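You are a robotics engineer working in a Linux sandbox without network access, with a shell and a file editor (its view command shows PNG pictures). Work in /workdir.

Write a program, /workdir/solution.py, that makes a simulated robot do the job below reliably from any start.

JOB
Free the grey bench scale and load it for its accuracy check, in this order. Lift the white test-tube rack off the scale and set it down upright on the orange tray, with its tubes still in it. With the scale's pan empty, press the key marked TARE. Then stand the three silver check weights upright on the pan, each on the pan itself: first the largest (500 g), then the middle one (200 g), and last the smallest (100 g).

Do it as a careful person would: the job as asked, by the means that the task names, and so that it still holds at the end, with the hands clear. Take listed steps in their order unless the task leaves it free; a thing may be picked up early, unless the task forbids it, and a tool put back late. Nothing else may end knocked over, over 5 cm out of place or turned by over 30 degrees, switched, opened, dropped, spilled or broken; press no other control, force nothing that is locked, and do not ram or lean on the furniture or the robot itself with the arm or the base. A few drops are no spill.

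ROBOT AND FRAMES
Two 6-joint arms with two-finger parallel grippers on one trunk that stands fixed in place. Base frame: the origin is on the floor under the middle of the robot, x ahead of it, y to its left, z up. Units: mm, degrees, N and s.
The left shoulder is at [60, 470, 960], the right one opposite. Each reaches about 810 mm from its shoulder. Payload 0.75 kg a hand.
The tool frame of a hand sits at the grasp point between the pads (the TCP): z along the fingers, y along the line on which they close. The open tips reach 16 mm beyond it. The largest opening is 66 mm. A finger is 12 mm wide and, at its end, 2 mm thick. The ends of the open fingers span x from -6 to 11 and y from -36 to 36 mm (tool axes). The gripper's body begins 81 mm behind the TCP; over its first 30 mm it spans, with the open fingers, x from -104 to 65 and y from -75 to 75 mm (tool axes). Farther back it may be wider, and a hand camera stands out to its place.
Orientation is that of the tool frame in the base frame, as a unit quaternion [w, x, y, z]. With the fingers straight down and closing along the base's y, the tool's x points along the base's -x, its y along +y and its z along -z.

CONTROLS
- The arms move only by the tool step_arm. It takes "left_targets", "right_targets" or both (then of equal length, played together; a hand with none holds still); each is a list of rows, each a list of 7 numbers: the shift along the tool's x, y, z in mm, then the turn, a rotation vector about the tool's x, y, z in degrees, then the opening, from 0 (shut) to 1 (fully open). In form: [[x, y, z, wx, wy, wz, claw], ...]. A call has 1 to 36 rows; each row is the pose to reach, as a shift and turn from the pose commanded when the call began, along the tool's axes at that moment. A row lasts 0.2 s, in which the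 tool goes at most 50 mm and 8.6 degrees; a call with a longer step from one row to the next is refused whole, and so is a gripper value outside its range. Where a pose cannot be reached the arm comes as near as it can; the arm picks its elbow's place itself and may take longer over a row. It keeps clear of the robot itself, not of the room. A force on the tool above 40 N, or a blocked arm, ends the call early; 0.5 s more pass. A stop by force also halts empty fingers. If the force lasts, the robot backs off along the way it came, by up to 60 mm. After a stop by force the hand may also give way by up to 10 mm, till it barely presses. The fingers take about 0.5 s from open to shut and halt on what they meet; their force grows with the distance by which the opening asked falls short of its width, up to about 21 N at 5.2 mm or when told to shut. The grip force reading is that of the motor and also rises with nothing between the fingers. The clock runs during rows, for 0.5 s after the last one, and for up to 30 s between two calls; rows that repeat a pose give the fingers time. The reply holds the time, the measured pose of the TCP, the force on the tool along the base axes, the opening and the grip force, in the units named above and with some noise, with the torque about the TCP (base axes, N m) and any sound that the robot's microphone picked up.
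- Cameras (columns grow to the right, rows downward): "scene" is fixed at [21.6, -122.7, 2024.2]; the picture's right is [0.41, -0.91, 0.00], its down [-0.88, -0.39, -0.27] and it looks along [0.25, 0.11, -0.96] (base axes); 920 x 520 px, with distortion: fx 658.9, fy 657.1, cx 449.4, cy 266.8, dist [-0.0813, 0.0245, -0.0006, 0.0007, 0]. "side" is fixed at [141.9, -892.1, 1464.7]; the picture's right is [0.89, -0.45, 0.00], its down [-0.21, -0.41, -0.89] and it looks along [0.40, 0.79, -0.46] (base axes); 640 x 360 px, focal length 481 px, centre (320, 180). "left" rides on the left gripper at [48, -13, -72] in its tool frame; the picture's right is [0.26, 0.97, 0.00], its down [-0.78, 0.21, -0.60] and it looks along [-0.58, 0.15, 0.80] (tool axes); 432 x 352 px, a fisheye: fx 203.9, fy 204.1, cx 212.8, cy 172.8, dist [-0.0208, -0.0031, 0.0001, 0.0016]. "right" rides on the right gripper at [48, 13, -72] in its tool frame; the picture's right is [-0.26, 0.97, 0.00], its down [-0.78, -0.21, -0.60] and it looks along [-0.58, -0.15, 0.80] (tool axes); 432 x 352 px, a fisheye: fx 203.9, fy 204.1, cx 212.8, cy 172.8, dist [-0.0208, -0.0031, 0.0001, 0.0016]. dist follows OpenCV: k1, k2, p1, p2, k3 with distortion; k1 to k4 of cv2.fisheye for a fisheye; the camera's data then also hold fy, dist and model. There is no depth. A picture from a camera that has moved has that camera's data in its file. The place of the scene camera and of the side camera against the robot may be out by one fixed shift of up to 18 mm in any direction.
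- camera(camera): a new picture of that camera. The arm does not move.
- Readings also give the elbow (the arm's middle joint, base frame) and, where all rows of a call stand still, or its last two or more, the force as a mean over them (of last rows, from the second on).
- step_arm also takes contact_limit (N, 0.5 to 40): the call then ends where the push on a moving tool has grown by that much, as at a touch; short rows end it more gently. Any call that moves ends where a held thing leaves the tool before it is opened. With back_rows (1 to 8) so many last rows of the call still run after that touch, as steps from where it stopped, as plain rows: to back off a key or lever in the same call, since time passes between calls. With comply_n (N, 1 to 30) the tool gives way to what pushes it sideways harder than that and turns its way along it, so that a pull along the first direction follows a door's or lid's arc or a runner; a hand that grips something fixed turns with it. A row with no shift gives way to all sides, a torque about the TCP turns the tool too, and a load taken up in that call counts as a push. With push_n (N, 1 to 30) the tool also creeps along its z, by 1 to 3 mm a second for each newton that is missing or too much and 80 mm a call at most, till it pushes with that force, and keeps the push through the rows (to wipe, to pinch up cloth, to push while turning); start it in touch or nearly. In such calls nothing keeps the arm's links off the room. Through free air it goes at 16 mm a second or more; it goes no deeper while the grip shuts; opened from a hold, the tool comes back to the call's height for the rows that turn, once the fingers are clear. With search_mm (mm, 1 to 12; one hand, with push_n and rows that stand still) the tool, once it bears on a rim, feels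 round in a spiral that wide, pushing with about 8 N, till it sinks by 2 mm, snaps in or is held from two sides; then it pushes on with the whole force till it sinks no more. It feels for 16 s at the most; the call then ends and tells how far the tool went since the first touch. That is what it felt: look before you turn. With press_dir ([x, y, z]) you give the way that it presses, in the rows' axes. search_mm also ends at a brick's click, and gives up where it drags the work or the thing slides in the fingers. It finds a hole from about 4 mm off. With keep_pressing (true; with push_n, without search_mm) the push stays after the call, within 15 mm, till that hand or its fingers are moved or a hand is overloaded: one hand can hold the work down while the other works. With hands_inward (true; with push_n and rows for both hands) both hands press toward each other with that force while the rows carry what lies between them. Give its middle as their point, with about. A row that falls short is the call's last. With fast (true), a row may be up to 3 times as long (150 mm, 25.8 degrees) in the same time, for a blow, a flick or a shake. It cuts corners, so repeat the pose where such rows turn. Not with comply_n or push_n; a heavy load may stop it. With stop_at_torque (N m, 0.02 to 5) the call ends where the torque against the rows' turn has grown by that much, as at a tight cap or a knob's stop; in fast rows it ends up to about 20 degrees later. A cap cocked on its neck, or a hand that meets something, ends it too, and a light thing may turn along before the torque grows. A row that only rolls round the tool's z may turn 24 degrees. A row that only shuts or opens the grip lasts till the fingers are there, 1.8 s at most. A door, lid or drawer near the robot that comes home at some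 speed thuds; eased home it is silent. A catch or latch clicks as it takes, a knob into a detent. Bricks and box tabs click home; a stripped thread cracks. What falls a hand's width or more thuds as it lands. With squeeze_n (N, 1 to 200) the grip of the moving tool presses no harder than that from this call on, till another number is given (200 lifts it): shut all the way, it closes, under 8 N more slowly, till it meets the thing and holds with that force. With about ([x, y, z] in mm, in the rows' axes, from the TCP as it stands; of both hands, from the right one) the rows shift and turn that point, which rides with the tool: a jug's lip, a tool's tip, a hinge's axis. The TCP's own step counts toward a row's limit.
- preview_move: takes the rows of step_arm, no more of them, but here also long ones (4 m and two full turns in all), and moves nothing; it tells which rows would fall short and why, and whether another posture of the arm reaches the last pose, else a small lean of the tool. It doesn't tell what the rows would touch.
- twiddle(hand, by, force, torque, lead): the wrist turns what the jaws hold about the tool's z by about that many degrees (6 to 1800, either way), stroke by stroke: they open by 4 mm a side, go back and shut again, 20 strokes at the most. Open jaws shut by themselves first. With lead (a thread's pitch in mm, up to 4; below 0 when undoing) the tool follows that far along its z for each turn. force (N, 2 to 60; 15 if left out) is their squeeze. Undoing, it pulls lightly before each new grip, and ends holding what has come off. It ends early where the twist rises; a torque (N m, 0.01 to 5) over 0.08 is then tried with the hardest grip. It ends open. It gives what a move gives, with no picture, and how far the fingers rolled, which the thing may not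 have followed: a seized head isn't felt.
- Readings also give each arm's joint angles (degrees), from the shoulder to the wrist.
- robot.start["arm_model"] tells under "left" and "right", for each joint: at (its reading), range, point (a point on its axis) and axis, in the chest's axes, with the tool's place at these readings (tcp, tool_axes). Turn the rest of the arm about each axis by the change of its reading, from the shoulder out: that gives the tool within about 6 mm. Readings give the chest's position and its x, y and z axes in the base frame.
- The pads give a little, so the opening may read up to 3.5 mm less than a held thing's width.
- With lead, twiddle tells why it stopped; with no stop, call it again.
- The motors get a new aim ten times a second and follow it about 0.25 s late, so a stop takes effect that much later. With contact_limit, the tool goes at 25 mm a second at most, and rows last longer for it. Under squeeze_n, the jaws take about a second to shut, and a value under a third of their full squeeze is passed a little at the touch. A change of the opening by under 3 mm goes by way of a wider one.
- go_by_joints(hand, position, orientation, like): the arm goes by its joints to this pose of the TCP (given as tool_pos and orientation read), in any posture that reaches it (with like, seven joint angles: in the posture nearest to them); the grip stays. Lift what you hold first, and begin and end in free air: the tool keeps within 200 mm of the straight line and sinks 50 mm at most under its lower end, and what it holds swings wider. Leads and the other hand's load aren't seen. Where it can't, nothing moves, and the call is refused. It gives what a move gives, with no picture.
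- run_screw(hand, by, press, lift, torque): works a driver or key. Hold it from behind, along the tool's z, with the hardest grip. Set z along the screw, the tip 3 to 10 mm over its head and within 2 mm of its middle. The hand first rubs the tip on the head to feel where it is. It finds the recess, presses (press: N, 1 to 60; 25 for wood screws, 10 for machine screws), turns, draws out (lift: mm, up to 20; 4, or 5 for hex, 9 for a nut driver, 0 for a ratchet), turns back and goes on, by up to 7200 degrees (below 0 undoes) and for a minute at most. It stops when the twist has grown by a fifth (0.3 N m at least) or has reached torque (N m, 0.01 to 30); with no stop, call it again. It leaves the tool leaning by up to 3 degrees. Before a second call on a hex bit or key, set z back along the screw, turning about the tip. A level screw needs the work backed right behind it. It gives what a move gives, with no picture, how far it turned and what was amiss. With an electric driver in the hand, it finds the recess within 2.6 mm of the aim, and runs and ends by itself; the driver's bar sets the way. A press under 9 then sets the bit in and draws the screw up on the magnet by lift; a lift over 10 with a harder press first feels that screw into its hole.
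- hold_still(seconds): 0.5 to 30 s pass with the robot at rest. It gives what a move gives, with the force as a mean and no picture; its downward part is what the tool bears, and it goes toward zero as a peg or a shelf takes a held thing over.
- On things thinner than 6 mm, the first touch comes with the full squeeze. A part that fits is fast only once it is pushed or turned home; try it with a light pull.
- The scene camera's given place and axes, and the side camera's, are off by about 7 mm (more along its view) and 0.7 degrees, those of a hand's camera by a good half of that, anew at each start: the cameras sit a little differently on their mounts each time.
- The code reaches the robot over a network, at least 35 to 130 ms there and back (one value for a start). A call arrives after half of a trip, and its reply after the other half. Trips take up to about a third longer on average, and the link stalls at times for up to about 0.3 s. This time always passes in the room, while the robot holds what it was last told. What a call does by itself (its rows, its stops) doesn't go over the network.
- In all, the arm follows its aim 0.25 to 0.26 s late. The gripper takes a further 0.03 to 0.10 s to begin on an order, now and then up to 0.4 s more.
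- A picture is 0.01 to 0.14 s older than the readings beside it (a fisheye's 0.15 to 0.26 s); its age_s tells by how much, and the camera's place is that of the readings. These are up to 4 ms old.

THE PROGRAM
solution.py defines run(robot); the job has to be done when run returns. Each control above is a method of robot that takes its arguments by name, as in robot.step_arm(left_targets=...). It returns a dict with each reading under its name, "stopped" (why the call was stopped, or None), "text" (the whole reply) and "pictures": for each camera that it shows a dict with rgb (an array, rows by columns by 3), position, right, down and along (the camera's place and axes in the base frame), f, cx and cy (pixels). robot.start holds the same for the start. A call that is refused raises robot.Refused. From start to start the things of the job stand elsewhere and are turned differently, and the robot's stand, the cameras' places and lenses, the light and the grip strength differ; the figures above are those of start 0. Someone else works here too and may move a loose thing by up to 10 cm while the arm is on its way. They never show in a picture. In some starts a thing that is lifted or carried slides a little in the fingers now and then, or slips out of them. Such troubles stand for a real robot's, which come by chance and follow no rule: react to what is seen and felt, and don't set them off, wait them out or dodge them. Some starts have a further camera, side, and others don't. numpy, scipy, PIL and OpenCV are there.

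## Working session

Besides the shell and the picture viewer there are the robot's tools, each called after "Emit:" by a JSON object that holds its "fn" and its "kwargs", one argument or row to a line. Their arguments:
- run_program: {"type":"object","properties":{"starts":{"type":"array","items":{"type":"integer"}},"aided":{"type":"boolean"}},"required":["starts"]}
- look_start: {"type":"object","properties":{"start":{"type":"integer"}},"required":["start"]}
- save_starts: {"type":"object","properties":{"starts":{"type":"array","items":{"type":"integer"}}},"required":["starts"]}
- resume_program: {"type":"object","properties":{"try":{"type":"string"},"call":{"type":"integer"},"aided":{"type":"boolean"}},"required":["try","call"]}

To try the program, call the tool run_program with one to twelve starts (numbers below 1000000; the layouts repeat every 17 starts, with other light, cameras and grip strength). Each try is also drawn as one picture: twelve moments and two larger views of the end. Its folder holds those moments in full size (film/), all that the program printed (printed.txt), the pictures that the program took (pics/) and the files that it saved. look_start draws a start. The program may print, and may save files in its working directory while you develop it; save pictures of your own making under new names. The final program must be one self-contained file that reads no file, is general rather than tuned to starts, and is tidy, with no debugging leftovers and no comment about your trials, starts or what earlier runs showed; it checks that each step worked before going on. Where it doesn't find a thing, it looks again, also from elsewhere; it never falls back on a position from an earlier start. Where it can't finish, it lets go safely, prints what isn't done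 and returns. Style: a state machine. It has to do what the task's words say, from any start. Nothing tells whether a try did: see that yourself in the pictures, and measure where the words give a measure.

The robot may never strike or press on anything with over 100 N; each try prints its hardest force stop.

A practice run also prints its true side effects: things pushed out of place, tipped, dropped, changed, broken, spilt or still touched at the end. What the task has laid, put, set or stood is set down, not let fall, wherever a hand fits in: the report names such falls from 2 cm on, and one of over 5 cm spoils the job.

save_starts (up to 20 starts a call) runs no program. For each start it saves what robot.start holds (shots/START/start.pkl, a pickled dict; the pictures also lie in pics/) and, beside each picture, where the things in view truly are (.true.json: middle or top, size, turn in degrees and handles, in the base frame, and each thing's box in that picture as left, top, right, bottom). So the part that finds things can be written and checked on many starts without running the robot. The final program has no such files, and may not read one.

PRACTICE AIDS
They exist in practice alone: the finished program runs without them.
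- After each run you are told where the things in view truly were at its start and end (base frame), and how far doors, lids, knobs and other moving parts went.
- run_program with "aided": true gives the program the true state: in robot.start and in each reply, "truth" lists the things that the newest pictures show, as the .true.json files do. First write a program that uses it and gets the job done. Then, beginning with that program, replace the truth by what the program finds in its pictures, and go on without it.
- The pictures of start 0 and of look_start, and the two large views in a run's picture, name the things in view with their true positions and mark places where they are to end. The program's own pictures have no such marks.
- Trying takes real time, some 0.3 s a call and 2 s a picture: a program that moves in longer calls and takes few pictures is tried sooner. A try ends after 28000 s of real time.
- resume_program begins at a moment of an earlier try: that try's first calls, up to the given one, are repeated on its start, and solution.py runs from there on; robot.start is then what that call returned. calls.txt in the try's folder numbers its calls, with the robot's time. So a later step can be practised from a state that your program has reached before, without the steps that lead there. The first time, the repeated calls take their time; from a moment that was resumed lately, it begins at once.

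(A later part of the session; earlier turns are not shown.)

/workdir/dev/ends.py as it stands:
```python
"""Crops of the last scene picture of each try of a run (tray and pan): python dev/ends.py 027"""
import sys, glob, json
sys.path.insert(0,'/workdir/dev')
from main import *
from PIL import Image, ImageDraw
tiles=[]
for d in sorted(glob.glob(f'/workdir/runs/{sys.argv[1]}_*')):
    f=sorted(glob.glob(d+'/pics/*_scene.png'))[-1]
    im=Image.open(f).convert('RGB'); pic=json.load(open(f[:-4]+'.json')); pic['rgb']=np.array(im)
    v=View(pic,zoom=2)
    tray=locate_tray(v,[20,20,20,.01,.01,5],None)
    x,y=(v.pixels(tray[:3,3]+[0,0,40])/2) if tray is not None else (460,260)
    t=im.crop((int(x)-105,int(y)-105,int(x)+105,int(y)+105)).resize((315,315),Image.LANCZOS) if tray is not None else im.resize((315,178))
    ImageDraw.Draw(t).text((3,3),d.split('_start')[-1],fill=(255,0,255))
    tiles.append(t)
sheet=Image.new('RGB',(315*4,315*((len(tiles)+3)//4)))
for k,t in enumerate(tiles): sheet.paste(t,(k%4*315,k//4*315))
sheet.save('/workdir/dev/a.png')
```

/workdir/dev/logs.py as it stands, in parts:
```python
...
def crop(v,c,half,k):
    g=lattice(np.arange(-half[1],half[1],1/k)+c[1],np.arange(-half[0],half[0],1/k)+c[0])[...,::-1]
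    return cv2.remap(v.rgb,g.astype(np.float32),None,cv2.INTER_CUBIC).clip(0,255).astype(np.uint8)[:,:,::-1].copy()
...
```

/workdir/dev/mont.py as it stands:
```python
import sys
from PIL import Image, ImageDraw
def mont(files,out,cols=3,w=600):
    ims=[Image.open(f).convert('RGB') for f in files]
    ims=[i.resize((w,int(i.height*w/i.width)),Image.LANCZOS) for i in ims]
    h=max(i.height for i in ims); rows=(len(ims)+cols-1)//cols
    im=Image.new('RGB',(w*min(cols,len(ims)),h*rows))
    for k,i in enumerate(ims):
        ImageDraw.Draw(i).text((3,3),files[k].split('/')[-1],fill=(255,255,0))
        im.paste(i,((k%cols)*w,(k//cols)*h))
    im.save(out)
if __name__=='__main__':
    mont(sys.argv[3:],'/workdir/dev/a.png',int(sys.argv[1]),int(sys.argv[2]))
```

Emit:
{"fn": "run_program", "kwargs": {
  "starts": [2012,2013,2014,2015,2016,2017,2018,2019,2020,2021,2022,2023],
  "aided": false
}}

```text
start 2012: the program ran to its end; ended at 473 s after 244 calls; force stops 0; side effects: none; picture: runs/032_start2012/film.png
truly, at the start (base frame, mm): test-tube rack middle [510.0, -140.0, 997.0], turned 180.0 degrees; orange tray middle [500.0, 190.0, 859.0], turned 0.0 degrees; tare key middle [300.0, -209.0, 902.0], slid to -0.0 (shut 0.0, open 2.0); large check weight middle [341.0, -362.0, 884.0], turned -49.0 degrees; middle check weight middle [500.0, -339.0, 875.0], turned -61.0 degrees; small check weight middle [347.0, 122.0, 870.0], turned -149.0 degrees; tube cap middle [458.0, -170.0, 1079.0], turned -133.0 degrees; tube cap middle [500.0, -249.0, 1079.0], turned -135.0 degrees; empty tube middle [458.0, -170.0, 1024.0], turned -133.0 degrees; waste tube middle [500.0, -249.0, 1024.0], turned -135.0 degrees; tube cap middle [500.0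, -130.0, 1079.0], turned 152.0 degrees; tube cap middle [541.0, -190.0, 1079.0], turned 134.0 degrees; empty tube middle [500.0, -130.0, 1024.0], turned 152.0 degrees; balance tube middle [541.0, -190.0, 1024.0], turned 134.0 degrees; tube cap middle [562.0, -130.0, 1079.0], turned 130.0 degrees; empty tube middle [562.0, -130.0, 1024.0], turned 130.0 degrees
truly, at the end (base frame, mm): test-tube rack middle [502.0, 189.0, 889.0], turned -180.0 degrees; orange tray middle [500.0, 190.0, 859.0], turned 0.0 degrees; tare key middle [300.0, -209.0, 902.0], slid to -0.0 (shut 0.0, open 2.0); large check weight middle [499.0, -92.0, 996.0], turned -72.0 degrees; scale pan top [480.0, -140.0, 961.0], turned -90.0 degrees; middle check weight middle [458.0, -183.0, 987.0], turned -106.0 degrees; small check weight middle [423.0, -49.0, 982.0], turned -171.0 degrees; stirring rod middle [355.0, -750.0, 853.0], turned -84.0 degrees
truly, parts that move: tare key slides from 0 (shut) to 2 (open) mm: -0 at the start, -0 to 1.5 on the way, -0 at the end; scale power key slides from 0 (shut) to 2 (open) mm: -0 at the start, -0 to -0 on the way, -0 at the end; cell light button slides from 0 (shut) to 2 (open) mm: -0 at the start, -0 to -0 on the way, -0 at the end; top drawer slides from 0 (shut) to 475 (open) mm: 0 at the start, 0 to 0 on the way, 0 at the end; second drawer slides from 0 (shut) to 475 (open) mm: 0 at the start, 0 to 0 on the way, 0 at the end; vortex mixer key slides from 0 (shut) to 2 (open) mm: -0 at the start, -0 to -0 on the way, -0 at the end
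The scale is tared and loaded.

start 2013: the program ran to its end; ended at 621 s after 337 calls; force stops 0; side effects: none; picture: runs/032_start2013/film.png
truly, at the start (base frame, mm): test-tube rack middle [510.0, -252.0, 997.0], turned 180.0 degrees; orange tray middle [560.0, 193.0, 859.0], turned 166.0 degrees; tare key middle [300.0, -321.0, 902.0], slid to -0.0 (shut 0.0, open 2.0); large check weight middle [540.0, -528.0, 884.0], turned 90.0 degrees; scale pan top [480.0, -252.0, 961.0], turned -90.0 degrees; middle check weight middle [651.0, -512.0, 875.0], turned 103.0 degrees; small check weight middle [320.0, 75.0, 870.0], turned -145.0 degrees; tube cap middle [500.0, -361.0, 1079.0], turned -135.0 degrees; tube cap middle [458.0, -282.0, 1079.0], turned -133.0 degrees; waste tube middle [500.0, -361.0, 1024.0], turned -135.0 degrees; empty tube middle [458.0, -282.0, 1024.0], turned -133.0 degrees; tube cap middle [541.0, -302.0, 1079.0], turned 134.0 degrees; tube cap middle [500.0, -242.0, 1079.0], turned 152.0 degrees; balance tube middle [541.0, -302.0, 1024.0], turned 134.0 degrees; empty tube middle [500.0, -242.0, 1024.0], turned 152.0 degrees; tube cap middle [562.0, -242.0, 1079.0], turned 130.0 degrees
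truly, at the end (base frame, mm): test-tube rack middle [558.0, 195.0, 889.0], turned 167.0 degrees; orange tray middle [560.0, 193.0, 859.0], turned 166.0 degrees; tare key middle [300.0, -321.0, 902.0], slid to -0.0 (shut 0.0, open 2.0); large check weight middle [499.0, -340.0, 996.0], turned 113.0 degrees; scale pan top [480.0, -252.0, 961.0], turned -90.0 degrees; middle check weight middle [501.0, -205.0, 987.0], turned -49.0 degrees; small check weight middle [421.0, -250.0, 982.0], turned 171.0 degrees; stirring rod middle [355.0, -800.0, 853.0], turned -84.0 degrees
truly, parts that move: tare key slides from 0 (shut) to 2 (open) mm: -0 at the start, -0 to 1.5 on the way, -0 at the end; scale power key slides from 0 (shut) to 2 (open) mm: -0 at the start, -0 to -0 on the way, -0 at the end; cell light button slides from 0 (shut) to 2 (open) mm: -0 at the start, -0 to -0 on the way, -0 at the end; top drawer slides from 0 (shut) to 475 (open) mm: 0 at the start, 0 to 0 on the way, 0 at the end; vortex mixer key slides from 0 (shut) to 2 (open) mm: -0 at the start, -0 to -0 on the way, -0 at the end; vortex cup slides from 0 (shut) to 3 (open) mm: -0 at the start, -0 to -0 on the way, -0 at the end; second drawer slides from 0 (shut) to 475 (open) mm: 0 at the start, 0 to 0 on the way, 0 at the end; dispenser plunger slides from 0 (shut) to 28 (open) mm: -0 at the start, -0 to -0 on the way, -0 at the end
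carry_weight: the right hand stopped in row 6 (right hand): the held thing left the tool; the commanded pose is now the measured one
The scale is tared and loaded.

start 2014: the program ran to its end; ended at 522 s after 279 calls; force stops 0; side effects: none; picture: runs/032_start2014/film.png
truly, at the start (base frame, mm): test-tube rack middle [510.0, -140.0, 997.0], turned 180.0 degrees; orange tray middle [496.0, 223.0, 859.0], turned -12.0 degrees; tare key middle [300.0, -209.0, 902.0], slid to -0.0 (shut 0.0, open 2.0); large check weight middle [492.0, -481.0, 884.0], turned 119.0 degrees; scale pan top [480.0, -140.0, 961.0], turned -90.0 degrees; middle check weight middle [578.0, -356.0, 875.0], turned 118.0 degrees; small check weight middle [335.0, 187.0, 870.0], turned 108.0 degrees; tube cap middle [458.0, -170.0, 1079.0], turned -133.0 degrees; tube cap middle [500.0, -249.0, 1079.0], turned -135.0 degrees; empty tube middle [458.0, -170.0, 1024.0], turned -133.0 degrees; waste tube middle [500.0, -249.0, 1024.0], turned -135.0 degrees; tube cap middle [500.0, -130.0, 1079.0], turned 152.0 degrees; tube cap middle [541.0, -190.0, 1079.0], turned 134.0 degrees; empty tube middle [500.0, -130.0, 1024.0], turned 152.0 degrees; balance tube middle [541.0, -190.0, 1024.0], turned 134.0 degrees; tube cap middle [562.0, -130.0, 1079.0], turned 130.0 degrees
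truly, at the end (base frame, mm): test-tube rack middle [491.0, 218.0, 889.0], turned 169.0 degrees; orange tray middle [496.0, 223.0, 859.0], turned -12.0 degrees; tare key middle [300.0, -209.0, 902.0], slid to -0.0 (shut 0.0, open 2.0); large check weight middle [501.0, -92.0, 996.0], turned 146.0 degrees; scale pan top [480.0, -140.0, 961.0], turned -90.0 degrees; middle check weight middle [460.0, -185.0, 987.0], turned 96.0 degrees; small check weight middle [422.0, -51.0, 982.0], turned 77.0 degrees; stirring rod middle [355.0, -850.0, 853.0], turned -84.0 degrees
truly, parts that move: tare key slides from 0 (shut) to 2 (open) mm: -0 at the start, -0 to 1.5 on the way, -0 at the end; scale power key slides from 0 (shut) to 2 (open) mm: -0 at the start, -0 to -0 on the way, -0 at the end; cell light button slides from 0 (shut) to 2 (open) mm: -0 at the start, -0 to -0 on the way, -0 at the end; top drawer slides from 0 (shut) to 475 (open) mm: 0 at the start, 0 to 0 on the way, 0 at the end; second drawer slides from 0 (shut) to 475 (open) mm: 0 at the start, 0 to 0 on the way, 0 at the end; vortex mixer key slides from 0 (shut) to 2 (open) mm: -0 at the start, -0 to -0 on the way, -0 at the end; vortex cup slides from 0 (shut) to 3 (open) mm: -0 at the start, -0 to -0 on the way, -0 at the end
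take_weight: the middle weight is not where it was seen
The scale is tared and loaded.

start 2015: the program ran to its end; ended at 474 s after 264 calls; force stops 0; side effects: none; picture: runs/032_start2015/film.png
truly, at the start (base frame, mm): test-tube rack middle [560.0, -169.0, 997.0], turned 180.0 degrees; orange tray middle [548.0, 179.0, 859.0], turned -177.0 degrees; tare key middle [350.0, -238.0, 902.0], slid to -0.0 (shut 0.0, open 2.0); large check weight middle [596.0, -424.0, 884.0], turned -73.0 degrees; scale pan top [530.0, -169.0, 961.0], turned -90.0 degrees; middle check weight middle [586.0, -508.0, 875.0], turned -38.0 degrees; small check weight middle [411.0, 109.0, 870.0], turned -7.0 degrees; tube cap middle [508.0, -199.0, 1079.0], turned -133.0 degrees; tube cap middle [550.0, -278.0, 1079.0], turned -135.0 degrees; empty tube middle [508.0, -199.0, 1024.0], turned -133.0 degrees; waste tube middle [550.0, -278.0, 1024.0], turned -135.0 degrees; tube cap middle [550.0, -159.0, 1079.0], turned 152.0 degrees; tube cap middle [591.0, -219.0, 1079.0], turned 134.0 degrees; empty tube middle [550.0, -159.0, 1024.0], turned 152.0 degrees; balance tube middle [591.0, -219.0, 1024.0], turned 134.0 degrees; scale power key middle [350.0, -94.0, 902.0], slid to -0.0 (shut 0.0, open 2.0)
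truly, at the end (base frame, mm): test-tube rack middle [545.0, 178.0, 889.0], turned -177.0 degrees; orange tray middle [548.0, 179.0, 859.0], turned -177.0 degrees; tare key middle [350.0, -238.0, 902.0], slid to -0.0 (shut 0.0, open 2.0); large check weight middle [469.0, -79.0, 996.0], turned -29.0 degrees; scale pan top [530.0, -169.0, 961.0], turned -90.0 degrees; middle check weight middle [549.0, -261.0, 987.0], turned -15.0 degrees; small check weight middle [512.0, -168.0, 982.0], turned -10.0 degrees
truly, parts that move: tare key slides from 0 (shut) to 2 (open) mm: -0 at the start, -0 to 1.5 on the way, -0 at the end; scale power key slides from 0 (shut) to 2 (open) mm: -0 at the start, -0 to -0 on the way, -0 at the end; cell light button slides from 0 (shut) to 2 (open) mm: -0 at the start, -0 to -0 on the way, -0 at the end; top drawer slides from 0 (shut) to 475 (open) mm: 0 at the start, 0 to 0 on the way, 0 at the end; vortex mixer key slides from 0 (shut) to 2 (open) mm: -0 at the start, -0 to -0 on the way, -0 at the end
The scale is tared and loaded.

start 2016: the program ran to its end; ended at 393 s after 209 calls; force stops 0; side effects: none; picture: runs/032_start2016/film.png
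truly, at the start (base frame, mm): test-tube rack middle [510.0, 501.0, 997.0], turned -180.0 degrees; orange tray middle [500.0, 831.0, 859.0], turned 0.0 degrees; tare key middle [300.0, 432.0, 902.0], slid to -0.0 (shut 0.0, open 2.0); large check weight middle [321.0, 301.0, 884.0], turned 117.0 degrees; scale pan top [480.0, 501.0, 961.0], turned -90.0 degrees; middle check weight middle [663.0, 322.0, 875.0], turned -54.0 degrees; small check weight middle [364.0, 845.0, 870.0], turned 138.0 degrees; spray bottle trigger middle [533.0, -570.0, 1075.0], turned to -0.0 degrees (shut 0.0, open 20.0); sponge middle [365.0, -445.0, 866.0]; bottle cap middle [580.0, -460.0, 976.0], turned -90.0 degrees; scale power key middle [300.0, 576.0, 902.0], slid to -0.0 (shut 0.0, open 2.0); spray bottle middle [570.0, -570.0, 985.0], turned 0.0 degrees; measuring cylinder middle [580.0, -345.0, 975.0], turned -90.0 degrees; waste bottle middle [580.0, -460.0, 917.0], turned -90.0 degrees; tube cap middle [458.0, 471.0, 1079.0], turned -133.0 degrees; tube cap middle [500.0, 511.0, 1079.0], turned 152.0 degrees
truly, at the end (base frame, mm): test-tube rack middle [502.0, 834.0, 889.0], turned 180.0 degrees; orange tray middle [500.0, 831.0, 859.0], turned 0.0 degrees; tare key middle [300.0, 432.0, 902.0], slid to -0.0 (shut 0.0, open 2.0); large check weight middle [420.0, 411.0, 996.0], turned 28.0 degrees; scale pan top [480.0, 501.0, 961.0], turned -90.0 degrees; middle check weight middle [504.0, 587.0, 987.0], turned -100.0 degrees; small check weight middle [463.0, 500.0, 982.0], turned 120.0 degrees; scale power key middle [300.0, 576.0, 902.0], slid to -0.0 (shut 0.0, open 2.0); tube cap middle [450.0, 805.0, 971.0], turned -132.0 degrees; empty tube middle [450.0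, 805.0, 916.0], turned -132.0 degrees; tube cap middle [492.0, 724.0, 971.0], turned -135.0 degrees
truly, parts that move: tare key slides from 0 (shut) to 2 (open) mm: -0 at the start, -0 to 1.5 on the way, -0 at the end; spray bottle trigger turns from 0 (shut) to 20 (open) degrees: -0 at the start, -0 to -0 on the way, -0 at the end; scale power key slides from 0 (shut) to 2 (open) mm: -0 at the start, -0 to -0 on the way, -0 at the end; centrifuge start key slides from 0 (shut) to 2 (open) mm: -0 at the start, -0 to -0 on the way, -0 at the end; centrifuge stop key slides from 0 (shut) to 2 (open) mm: -0 at the start, -0 to -0 on the way, -0 at the end; cell light button slides from 0 (shut) to 2 (open) mm: -0 at the start, -0 to -0 on the way, -0 at the end; top drawer slides from 0 (shut) to 475 (open) mm: 0 at the start, 0 to 0 on the way, 0 at the end; second drawer slides from 0 (shut) to 475 (open) mm: 0 at the start, 0 to 0 on the way, 0 at the end
The scale is tared and loaded.

start 2017: the program ran to its end; ended at 501 s after 266 calls; force stops 0; side effects: none; picture: runs/032_start2017/film.png
truly, at the start (base frame, mm): test-tube rack middle [510.0, -135.0, 997.0], turned 180.0 degrees; orange tray middle [552.0, 245.0, 859.0], turned -164.0 degrees; tare key middle [300.0, -204.0, 902.0], slid to -0.0 (shut 0.0, open 2.0); large check weight middle [322.0, -403.0, 884.0], turned -142.0 degrees; middle check weight middle [634.0, -437.0, 875.0], turned 22.0 degrees; small check weight middle [335.0, 112.0, 870.0], turned 23.0 degrees; tube cap middle [458.0, -165.0, 1079.0], turned -133.0 degrees; tube cap middle [500.0, -244.0, 1079.0], turned -135.0 degrees; empty tube middle [458.0, -165.0, 1024.0], turned -133.0 degrees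; waste tube middle [500.0, -244.0, 1024.0], turned -135.0 degrees; tube cap middle [500.0, -125.0, 1079.0], turned 152.0 degrees; tube cap middle [541.0, -185.0, 1079.0], turned 134.0 degrees; empty tube middle [500.0, -125.0, 1024.0], turned 152.0 degrees; balance tube middle [541.0, -185.0, 1024.0], turned 134.0 degrees; tube cap middle [562.0, -125.0, 1079.0], turned 130.0 degrees; empty tube middle [562.0, -125.0, 1024.0], turned 130.0 degrees
truly, at the end (base frame, mm): test-tube rack middle [549.0, 238.0, 889.0], turned -163.0 degrees; orange tray middle [552.0, 245.0, 859.0], turned -164.0 degrees; tare key middle [300.0, -204.0, 902.0], slid to -0.0 (shut 0.0, open 2.0); large check weight middle [500.0, -41.0, 996.0], turned 153.0 degrees; scale pan top [480.0, -135.0, 961.0], turned -90.0 degrees; middle check weight middle [421.0, -42.0, 987.0], turned 54.0 degrees; small check weight middle [502.0, -132.0, 982.0], turned 26.0 degrees; stirring rod middle [355.0, -850.0, 853.0], turned -84.0 degrees
truly, parts that move: tare key slides from 0 (shut) to 2 (open) mm: -0 at the start, -0 to 1.5 on the way, -0 at the end; scale power key slides from 0 (shut) to 2 (open) mm: -0 at the start, -0 to -0 on the way, -0 at the end; cell light button slides from 0 (shut) to 2 (open) mm: -0 at the start, -0 to -0 on the way, -0 at the end; top drawer slides from 0 (shut) to 475 (open) mm: 0 at the start, 0 to 0 on the way, 0 at the end; second drawer slides from 0 (shut) to 475 (open) mm: 0 at the start, 0 to 0 on the way, 0 at the end; vortex cup slides from 0 (shut) to 3 (open) mm: -0 at the start, -0 to -0 on the way, -0 at the end; vortex mixer key slides from 0 (shut) to 2 (open) mm: -0 at the start, -0 to -0 on the way, -0 at the end
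take_weight: the middle weight is not where it was seen
The scale is tared and loaded.

start 2018: the program ran to its end; ended at 432 s after 233 calls; force stops 0; side effects: none; picture: runs/032_start2018/film.png
truly, at the start (base frame, mm): test-tube rack middle [410.0, -185.0, 997.0], turned -180.0 degrees; orange tray middle [400.0, 145.0, 859.0], turned 0.0 degrees; tare key middle [200.0, -254.0, 902.0], slid to -0.0 (shut 0.0, open 2.0); large check weight middle [441.0, -461.0, 884.0], turned 131.0 degrees; scale pan top [380.0, -185.0, 961.0], turned -90.0 degrees; middle check weight middle [532.0, -485.0, 875.0], turned 105.0 degrees; small check weight middle [255.0, 61.0, 870.0], turned 5.0 degrees; tube cap middle [400.0, -294.0, 1079.0], turned -135.0 degrees; tube cap middle [358.0, -215.0, 1079.0], turned -133.0 degrees; waste tube middle [400.0, -294.0, 1024.0], turned -135.0 degrees; empty tube middle [358.0, -215.0, 1024.0], turned -133.0 degrees; tube cap middle [441.0, -235.0, 1079.0], turned 134.0 degrees; tube cap middle [400.0, -175.0, 1079.0], turned 152.0 degrees; balance tube middle [441.0, -235.0, 1024.0], turned 134.0 degrees; empty tube middle [400.0, -175.0, 1024.0], turned 152.0 degrees; tube cap middle [462.0, -175.0, 1079.0], turned 130.0 degrees
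truly, at the end (base frame, mm): test-tube rack middle [399.0, 145.0, 889.0], turned -180.0 degrees; orange tray middle [400.0, 145.0, 859.0], turned 0.0 degrees; tare key middle [200.0, -254.0, 902.0], slid to -0.0 (shut 0.0, open 2.0); large check weight middle [402.0, -274.0, 996.0], turned 152.0 degrees; scale pan top [380.0, -185.0, 961.0], turned -90.0 degrees; middle check weight middle [405.0, -141.0, 987.0], turned 145.0 degrees; small check weight middle [323.0, -184.0, 982.0], turned 20.0 degrees
truly, parts that move: tare key slides from 0 (shut) to 2 (open) mm: -0 at the start, -0 to 1.5 on the way, -0 at the end; scale power key slides from 0 (shut) to 2 (open) mm: -0 at the start, -0 to -0 on the way, -0 at the end; cell light button slides from 0 (shut) to 2 (open) mm: -0 at the start, -0 to -0 on the way, -0 at the end; top drawer slides from 0 (shut) to 475 (open) mm: 0 at the start, 0 to 0 on the way, 0 at the end
The scale is tared and loaded.

start 2019: the program ran to its end; ended at 496 s after 259 calls; force stops 0; side effects: none; picture: runs/032_start2019/film.png
truly, at the start (base frame, mm): test-tube rack middle [541.0, 180.0, 997.0], turned -180.0 degrees; orange tray middle [533.0, 545.0, 859.0], turned 0.0 degrees; tare key middle [331.0, 111.0, 902.0], slid to -0.0 (shut 0.0, open 2.0); large check weight middle [412.0, -110.0, 884.0], turned -66.0 degrees; scale pan top [511.0, 180.0, 961.0], turned -90.0 degrees; middle check weight middle [588.0, -52.0, 875.0], turned -9.0 degrees; small check weight middle [330.0, 436.0, 870.0], turned -9.0 degrees; tube cap middle [489.0, 150.0, 1079.0], turned -133.0 degrees; tube cap middle [531.0, 190.0, 1079.0], turned 152.0 degrees; scale power key middle [331.0, 255.0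, 902.0], slid to -0.0 (shut 0.0, open 2.0); empty tube middle [489.0, 150.0, 1024.0], turned -133.0 degrees; empty tube middle [531.0, 190.0, 1024.0], turned 152.0 degrees; stirring rod middle [305.0, -500.0, 853.0], turned -84.0 degrees; tube cap middle [593.0, 190.0, 1079.0], turned 130.0 degrees; tube cap middle [572.0, 130.0, 1079.0], turned 134.0 degrees; lab beaker middle [520.0, -470.0, 897.0], turned -90.0 degrees
truly, at the end (base frame, mm): test-tube rack middle [532.0, 540.0, 889.0], turned -179.0 degrees; orange tray middle [533.0, 545.0, 859.0], turned 0.0 degrees; tare key middle [331.0, 111.0, 902.0], slid to -0.0 (shut 0.0, open 2.0); large check weight middle [532.0, 136.0, 996.0], turned -44.0 degrees; scale pan top [511.0, 180.0, 961.0], turned -90.0 degrees; middle check weight middle [450.0, 91.0, 987.0], turned -9.0 degrees; small check weight middle [452.0, 180.0, 982.0], turned -54.0 degrees; sponge middle [315.0, -795.0, 866.0]; spray bottle trigger middle [483.0, -920.0, 1075.0], turned to -0.0 degrees (shut 0.0, open 20.0)
truly, parts that move: tare key slides from 0 (shut) to 2 (open) mm: -0 at the start, -0 to 1.5 on the way, -0 at the end; scale power key slides from 0 (shut) to 2 (open) mm: -0 at the start, -0 to -0 on the way, -0 at the end; cell light button slides from 0 (shut) to 2 (open) mm: -0 at the start, -0 to -0 on the way, -0 at the end; top drawer slides from 0 (shut) to 475 (open) mm: 0 at the start, 0 to 0 on the way, 0 at the end; second drawer slides from 0 (shut) to 475 (open) mm: 0 at the start, 0 to 0 on the way, 0 at the end; vortex mixer key slides from 0 (shut) to 2 (open) mm: -0 at the start, -0 to -0 on the way, -0 at the end; vortex cup slides from 0 (shut) to 3 (open) mm: -0 at the start, -0 to -0 on the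 way, -0 at the end; spray bottle trigger turns from 0 (shut) to 20 (open) degrees: -0 at the start, -0 to -0 on the way, -0 at the end
The scale is tared and loaded.

start 2020: the program ran to its end; ended at 508 s after 270 calls; force stops 0; side effects: none; picture: runs/032_start2020/film.png
truly, at the start (base frame, mm): test-tube rack middle [510.0, -161.0, 997.0], turned 180.0 degrees; orange tray middle [500.0, 169.0, 859.0], turned 0.0 degrees; tare key middle [300.0, -230.0, 902.0], slid to -0.0 (shut 0.0, open 2.0); large check weight middle [396.0, -475.0, 884.0], turned 120.0 degrees; scale pan top [480.0, -161.0, 961.0], turned -90.0 degrees; middle check weight middle [455.0, -473.0, 875.0], turned -161.0 degrees; small check weight middle [364.0, 202.0, 870.0], turned -35.0 degrees; tube cap middle [458.0, -191.0, 1079.0], turned -133.0 degrees; tube cap middle [500.0, -270.0, 1079.0], turned -135.0 degrees; empty tube middle [458.0, -191.0, 1024.0], turned -133.0 degrees; waste tube middle [500.0, -270.0, 1024.0], turned -135.0 degrees; tube cap middle [500.0, -151.0, 1079.0], turned 152.0 degrees; tube cap middle [541.0, -211.0, 1079.0], turned 134.0 degrees; empty tube middle [500.0, -151.0, 1024.0], turned 152.0 degrees; balance tube middle [541.0, -211.0, 1024.0], turned 134.0 degrees; tube cap middle [562.0, -151.0, 1079.0], turned 130.0 degrees
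truly, at the end (base frame, mm): test-tube rack middle [502.0, 169.0, 889.0], turned -180.0 degrees; orange tray middle [500.0, 169.0, 859.0], turned 0.0 degrees; tare key middle [300.0, -230.0, 902.0], slid to -0.0 (shut 0.0, open 2.0); large check weight middle [459.0, -159.0, 996.0], turned 165.0 degrees; scale pan top [480.0, -161.0, 961.0], turned -90.0 degrees; middle check weight middle [461.0, -250.0, 987.0], turned -106.0 degrees; small check weight middle [424.0, -74.0, 982.0], turned -103.0 degrees
truly, parts that move: tare key slides from 0 (shut) to 2 (open) mm: -0 at the start, -0 to 1.5 on the way, -0 at the end; scale power key slides from 0 (shut) to 2 (open) mm: -0 at the start, -0 to -0 on the way, -0 at the end; cell light button slides from 0 (shut) to 2 (open) mm: -0 at the start, -0 to -0 on the way, -0 at the end; top drawer slides from 0 (shut) to 475 (open) mm: 0 at the start, 0 to 0 on the way, 0 at the end; second drawer slides from 0 (shut) to 475 (open) mm: 0 at the start, 0 to 0 on the way, 0 at the end
take_weight: the middle weight is not where it was seen
The scale is tared and loaded.

start 2021: the program ran to its end; ended at 471 s after 258 calls; force stops 0; side effects: none; picture: runs/032_start2021/film.png
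truly, at the start (base frame, mm): test-tube rack middle [510.0, 188.0, 997.0], turned -180.0 degrees; orange tray middle [528.0, 528.0, 859.0], turned -173.0 degrees; tare key middle [300.0, 119.0, 902.0], slid to -0.0 (shut 0.0, open 2.0); large check weight middle [316.0, -2.0, 884.0], turned 95.0 degrees; scale pan top [480.0, 188.0, 961.0], turned -90.0 degrees; middle check weight middle [520.0, -61.0, 875.0], turned -95.0 degrees; small check weight middle [347.0, 501.0, 870.0], turned -78.0 degrees; tube cap middle [458.0, 158.0, 1079.0], turned -133.0 degrees; scale power key middle [300.0, 263.0, 902.0], slid to -0.0 (shut 0.0, open 2.0); tube cap middle [500.0, 198.0, 1079.0], turned 152.0 degrees; empty tube middle [458.0, 158.0, 1024.0], turned -133.0 degrees; empty tube middle [500.0, 198.0, 1024.0], turned 152.0 degrees; tube cap middle [562.0, 198.0, 1079.0], turned 130.0 degrees; tube cap middle [541.0, 138.0, 1079.0], turned 134.0 degrees; stirring rod middle [355.0, -650.0, 853.0], turned -84.0 degrees; tube cap middle [500.0, 79.0, 1079.0], turned -135.0 degrees
truly, at the end (base frame, mm): test-tube rack middle [529.0, 524.0, 889.0], turned -173.0 degrees; orange tray middle [528.0, 528.0, 859.0], turned -173.0 degrees; tare key middle [300.0, 119.0, 902.0], slid to -0.0 (shut 0.0, open 2.0); large check weight middle [501.0, 99.0, 996.0], turned 74.0 degrees; scale pan top [480.0, 188.0, 961.0], turned -90.0 degrees; middle check weight middle [420.0, 100.0, 987.0], turned -71.0 degrees; small check weight middle [461.0, 187.0, 982.0], turned -123.0 degrees; stirring rod middle [355.0, -650.0, 853.0], turned -84.0 degrees
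truly, parts that move: tare key slides from 0 (shut) to 2 (open) mm: -0 at the start, -0 to 1.5 on the way, -0 at the end; scale power key slides from 0 (shut) to 2 (open) mm: -0 at the start, -0 to -0 on the way, -0 at the end; cell light button slides from 0 (shut) to 2 (open) mm: -0 at the start, -0 to -0 on the way, -0 at the end; top drawer slides from 0 (shut) to 475 (open) mm: 0 at the start, 0 to 0 on the way, 0 at the end
The scale is tared and loaded.

start 2022: the program ran to its end; ended at 481 s after 261 calls; force stops 0; side effects: none; picture: runs/032_start2022/film.png
truly, at the start (base frame, mm): test-tube rack middle [460.0, -103.0, 997.0], turned -180.0 degrees; orange tray middle [515.0, 253.0, 859.0], turned 174.0 degrees; tare key middle [250.0, -172.0, 902.0], slid to -0.0 (shut 0.0, open 2.0); large check weight middle [476.0, -369.0, 884.0], turned 69.0 degrees; middle check weight middle [562.0, -425.0, 875.0], turned 101.0 degrees; small check weight middle [288.0, 140.0, 870.0], turned -34.0 degrees; tube cap middle [408.0, -133.0, 1079.0], turned -133.0 degrees; tube cap middle [450.0, -212.0, 1079.0], turned -135.0 degrees; empty tube middle [408.0, -133.0, 1024.0], turned -133.0 degrees; tube cap middle [450.0, -93.0, 1079.0], turned 152.0 degrees; waste tube middle [450.0, -212.0, 1024.0], turned -135.0 degrees; tube cap middle [491.0, -153.0, 1079.0], turned 134.0 degrees; empty tube middle [450.0, -93.0, 1024.0], turned 152.0 degrees; balance tube middle [491.0, -153.0, 1024.0], turned 134.0 degrees; tube cap middle [512.0, -93.0, 1079.0], turned 130.0 degrees; empty tube middle [512.0, -93.0, 1024.0], turned 130.0 degrees
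truly, at the end (base frame, mm): test-tube rack middle [516.0, 252.0, 889.0], turned 174.0 degrees; orange tray middle [515.0, 253.0, 859.0], turned 174.0 degrees; tare key middle [250.0, -172.0, 902.0], slid to -0.0 (shut 0.0, open 2.0); large check weight middle [449.0, -56.0, 996.0], turned 114.0 degrees; scale pan top [430.0, -103.0, 961.0], turned -90.0 degrees; middle check weight middle [411.0, -147.0, 987.0], turned 147.0 degrees; small check weight middle [374.0, -15.0, 982.0], turned -33.0 degrees; stirring rod middle [305.0, -900.0, 853.0], turned -84.0 degrees
truly, parts that move: tare key slides from 0 (shut) to 2 (open) mm: -0 at the start, -0 to 1.5 on the way, -0 at the end; scale power key slides from 0 (shut) to 2 (open) mm: -0 at the start, -0 to -0 on the way, -0 at the end; cell light button slides from 0 (shut) to 2 (open) mm: -0 at the start, -0 to -0 on the way, -0 at the end; top drawer slides from 0 (shut) to 475 (open) mm: 0 at the start, 0 to 0 on the way, 0 at the end; vortex cup slides from 0 (shut) to 3 (open) mm: -0 at the start, -0 to -0 on the way, -0 at the end; vortex mixer key slides from 0 (shut) to 2 (open) mm: -0 at the start, -0 to -0 on the way, -0 at the end
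The scale is tared and loaded.

start 2023: the program ran to its end; ended at 447 s after 244 calls; force stops 0; side effects: none; picture: runs/032_start2023/film.png
truly, at the start (base frame, mm): test-tube rack middle [510.0, -158.0, 997.0], turned 180.0 degrees; orange tray middle [508.0, 254.0, 859.0], turned -99.0 degrees; tare key middle [300.0, -227.0, 902.0], slid to -0.0 (shut 0.0, open 2.0); large check weight middle [531.0, -424.0, 884.0], turned -43.0 degrees; middle check weight middle [611.0, -437.0, 875.0], turned -29.0 degrees; small check weight middle [329.0, 75.0, 870.0], turned -156.0 degrees; tube cap middle [458.0, -188.0, 1079.0], turned -133.0 degrees; tube cap middle [500.0, -267.0, 1079.0], turned -135.0 degrees; empty tube middle [458.0, -188.0, 1024.0], turned -133.0 degrees; waste tube middle [500.0, -267.0, 1024.0], turned -135.0 degrees; tube cap middle [500.0, -148.0, 1079.0], turned 152.0 degrees; tube cap middle [541.0, -208.0, 1079.0], turned 134.0 degrees; empty tube middle [500.0, -148.0, 1024.0], turned 152.0 degrees; balance tube middle [541.0, -208.0, 1024.0], turned 134.0 degrees; tube cap middle [562.0, -148.0, 1079.0], turned 130.0 degrees; scale power key middle [300.0, -83.0, 902.0], slid to -0.0 (shut 0.0, open 2.0)
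truly, at the end (base frame, mm): test-tube rack middle [503.0, 244.0, 889.0], turned -99.0 degrees; orange tray middle [508.0, 254.0, 859.0], turned -99.0 degrees; tare key middle [300.0, -227.0, 902.0], slid to -0.0 (shut 0.0, open 2.0); large check weight middle [420.0, -248.0, 996.0], turned -20.0 degrees; scale pan top [480.0, -158.0, 961.0], turned -90.0 degrees; middle check weight middle [502.0, -67.0, 987.0], turned 15.0 degrees; small check weight middle [462.0, -112.0, 982.0], turned -156.0 degrees
truly, parts that move: tare key slides from 0 (shut) to 2 (open) mm: -0 at the start, -0 to 1.5 on the way, -0 at the end; scale power key slides from 0 (shut) to 2 (open) mm: -0 at the start, -0 to -0 on the way, -0 at the end; cell light button slides from 0 (shut) to 2 (open) mm: -0 at the start, -0 to -0 on the way, -0 at the end; top drawer slides from 0 (shut) to 475 (open) mm: 0 at the start, 0 to 0 on the way, 0 at the end; second drawer slides from 0 (shut) to 475 (open) mm: 0 at the start, 0 to 0 on the way, 0 at the end; vortex mixer key slides from 0 (shut) to 2 (open) mm: -0 at the start, -0 to -0 on the way, -0 at the end
The scale is tared and loaded.
```

```bash
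cd /workdir; md5sum solution.py dev/main_032.py; python dev/ends.py 032; ls runs/032_start2013; cat runs/032_start2013/printed.txt; grep -n -i "left the tool\|thud" runs/032_start2013/calls.txt | cut -c1-220 | head; ls runs/032_start2013/pics | tr '\n' ' '
```

```text
3e6941358dd542dce1e33db034493646  solution.py
3e6941358dd542dce1e33db034493646  dev/main_032.py
calls.txt
film
film.png
pics
printed.txt
solution.py
carry_weight: the right hand stopped in row 6 (right hand): the held thing left the tool; the commanded pose is now the measured one
The scale is tared and loaded.
000_left.json 000_left.png 000_right.json 000_right.png 000_scene.json 000_scene.png 000_side.json 000_side.png 005_scene.json 005_scene.png 006_scene.json 006_scene.png 009_left.json 009_left.png 012_scene.json 012_scene.png 015_right.json 015_right.png 019_right.json 019_right.png 027_right.json 027_right.png 031_right.json 031_right.png 039_right.json 039_right.png 042_right.json 042_right.png 051_right.json 051_right.png 053_right.json 053_right.png 061_right.json 061_right.png 065_left.json 065_left.png 072_left.json 072_left.png 074_left.json 074_left.png 082_left.json 082_left.png 090_left.json 090_left.png 101_left.json 101_left.png 103_left.json 103_left.png 113_scene.json 113_scene.png 114_left.json 114_left.png 122_left.json 122_left.png 129_left.json 129_left.png 145_left.json 145_left.png 149_scene.json 149_scene.png 150_scene.json 150_scene.png 152_right.json 152_right.png 170_scene.json 170_scene.png 171_scene.json 171_scene.png 174_right.json 174_right.png 180_right.json 180_right.png 214_scene.json 214_scene.png 215_scene.json 215_scene.png 218_right.json 218_right.png 225_right.json 225_right.png 244_scene.json 244_scene.png 245_scene.json 245_scene.png 247_right.json 247_right.png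 249_scene.json 249_scene.png 253_right.json 253_right.png 257_right.json 257_right.png 264_right.json 264_right.png 267_right.json 267_right.png 270_right.json 270_right.png 274_right.json 274_right.png 277_right.json 277_right.png 280_right.json 280_right.png 283_right.json 283_right.png 334_scene.json 334_scene.png 335_scene.json 335_scene.png 339_right.json 339_right.png 342_right.json 342_right.png 377_scene.json 377_scene.png 378_scene.json 378_scene.png 
```

View /workdir/dev/a.png

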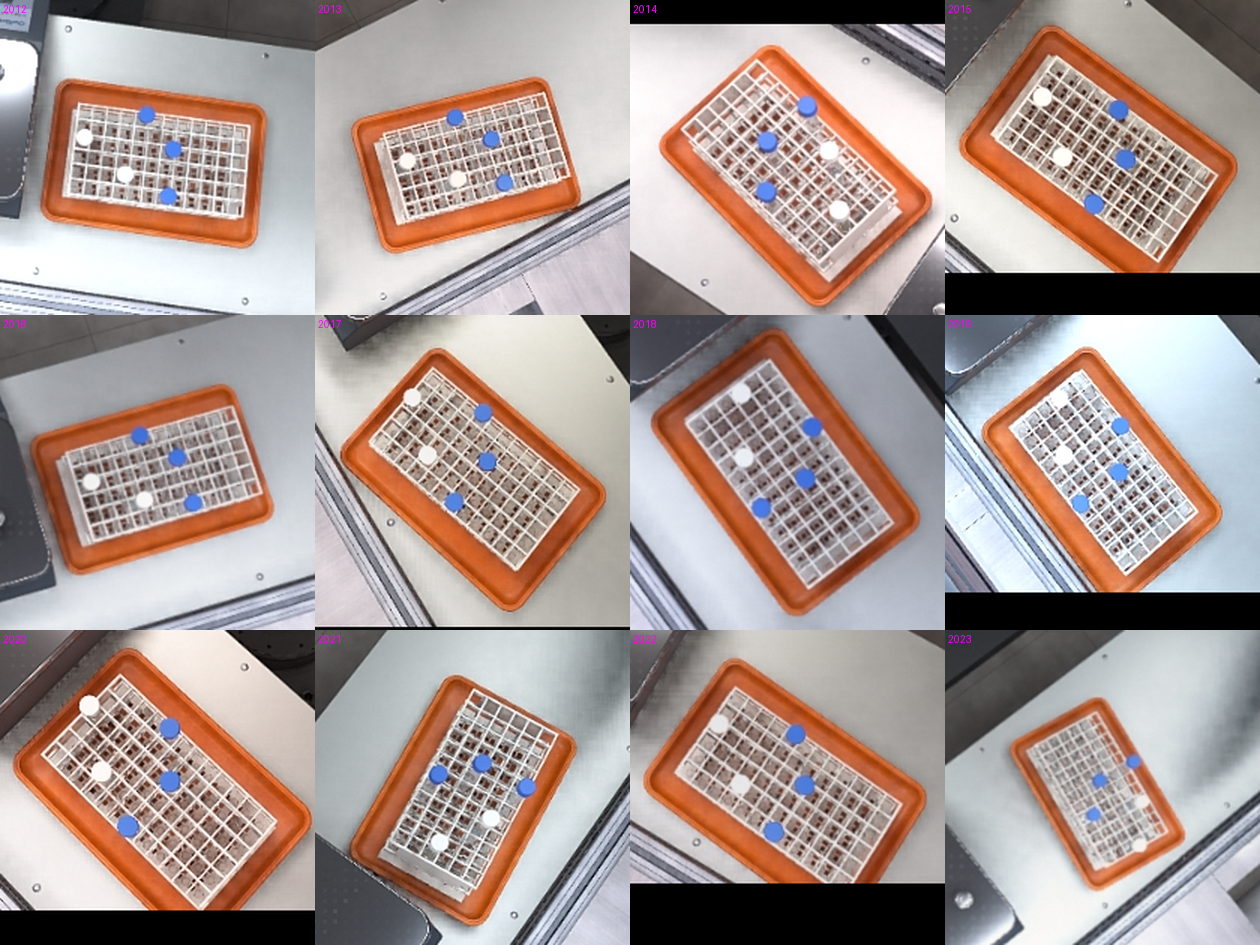

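```bash
cd /workdir; P=runs/032_start2013/pics; python dev/mont.py 3 432 $P/214_scene.png $P/244_scene.png $P/247_right.png $P/253_right.png $P/257_right.png $P/264_right.png $P/267_right.png $P/270_right.png $P/274_right.png $P/277_right.png $P/283_right.png $P/378_scene.png && echo done
```

```text
done
```

View /workdir/dev/a.png

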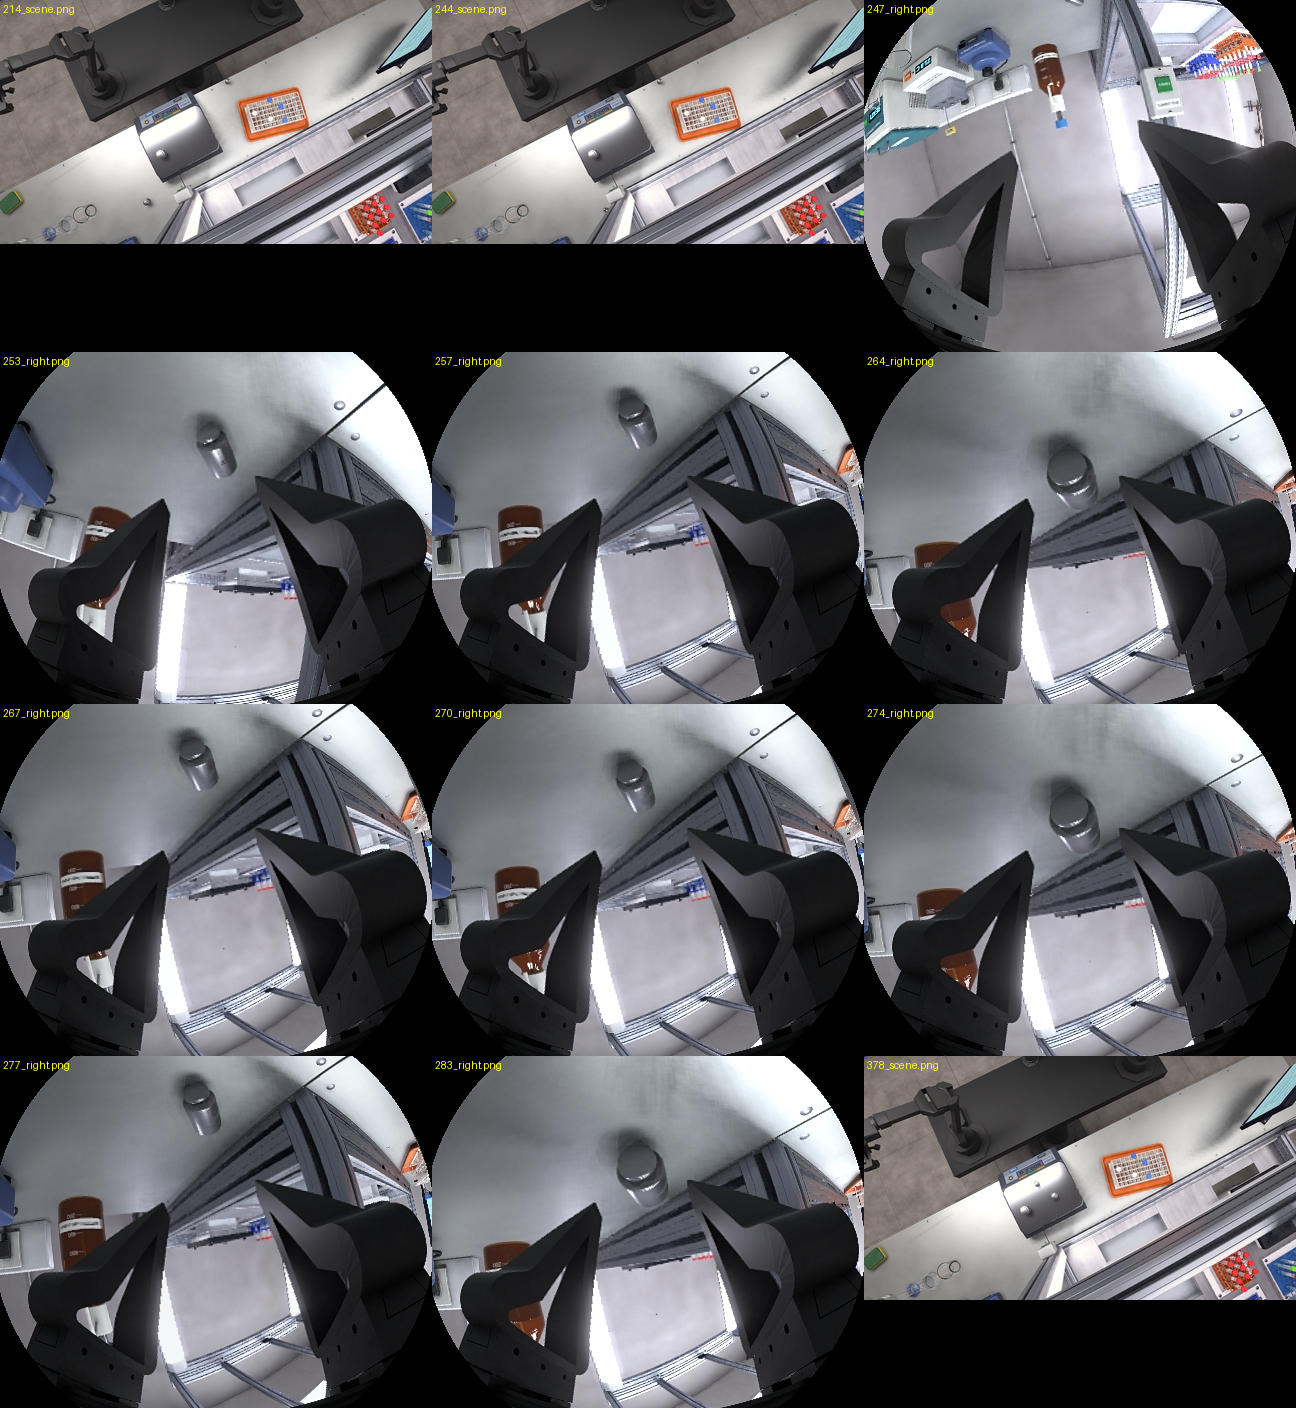

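```bash
cd /workdir; ls runs/032_start2013/film; head -3 runs/032_start2013/calls.txt | cut -c1-300; sed -n 235,292p runs/032_start2013/calls.txt | cut -c1-130; python - <<'EOF'
from PIL import Image
P='/workdir/runs/032_start2013/pics/'
a=Image.open(P+'378_scene.png').convert('RGB').crop((290,195,470,375)).resize((720,720),Image.LANCZOS)
b=Image.open(P+'264_right.png').convert('RGB').crop((150,60,270,180)).resize((360,360),Image.LANCZOS)
c=Image.open(P+'257_right.png').convert('RGB').crop((165,25,245,105)).resize((360,360),Image.LANCZOS)
s=Image.new('RGB',(1080,720)); s.paste(a,(0,0)); s.paste(b,(720,0)); s.paste(c,(720,360)); s.save('/workdir/dev/a.png')
EOF
```

```text
00_0s.png
01_38s.png
02_75s.png
03_129s.png
04_176s.png
05_229s.png
06_304s.png
07_375s.png
08_460s.png
09_543s.png
10_606s.png
11_621s.png
1 6.1 s step_arm
2 11.9 s step_arm
3 12.0 s camera
235 431.9 s step_arm
236 432.0 s camera
237 436.0 s step_arm
238 436.9 s step_arm
239 437.0 s camera
240 439.4 s step_arm
241 442.2 s step_arm
242 442.3 s camera
243 445.4 s step_arm
244 448.8 s step_arm
245 448.8 s camera
246 453.6 s step_arm
247 454.6 s step_arm
248 454.6 s camera
249 456.8 s step_arm
250 457.8 s step_arm
251 458.8 s step_arm
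252 459.7 s step_arm
253 460.7 s step_arm
254 461.7 s step_arm
255 463.7 s step_arm
256 465.2 s step_arm
257 466.4 s step_arm
258 468.8 s step_arm
259 470.4 s step_arm
260 471.9 s step_arm
261 474.1 s step_arm
262 477.9 s step_arm
263 481.7 s step_arm
264 485.5 s step_arm
265 490.0 s step_arm
266 493.2 s step_arm
267 495.0 s step_arm
268 497.2 s step_arm
269 498.2 s step_arm
270 499.1 s step_arm
271 500.1 s step_arm
272 501.3 s step_arm
273 502.5 s step_arm
274 503.6 s step_arm
275 504.8 s step_arm
276 506.0 s step_arm
277 507.2 s step_arm
278 508.3 s step_arm
279 509.5 s step_arm
280 510.7 s step_arm
281 511.9 s step_arm
282 513.0 s step_arm
283 514.2 s step_arm
284 515.4 s step_arm
285 516.7 s step_arm
286 517.8 s step_arm
287 519.0 s step_arm
288 521.4 s step_arm
289 523.4 s step_arm
290 525.0 s step_arm
291 532.9 s step_arm
292 540.7 s step_arm
```

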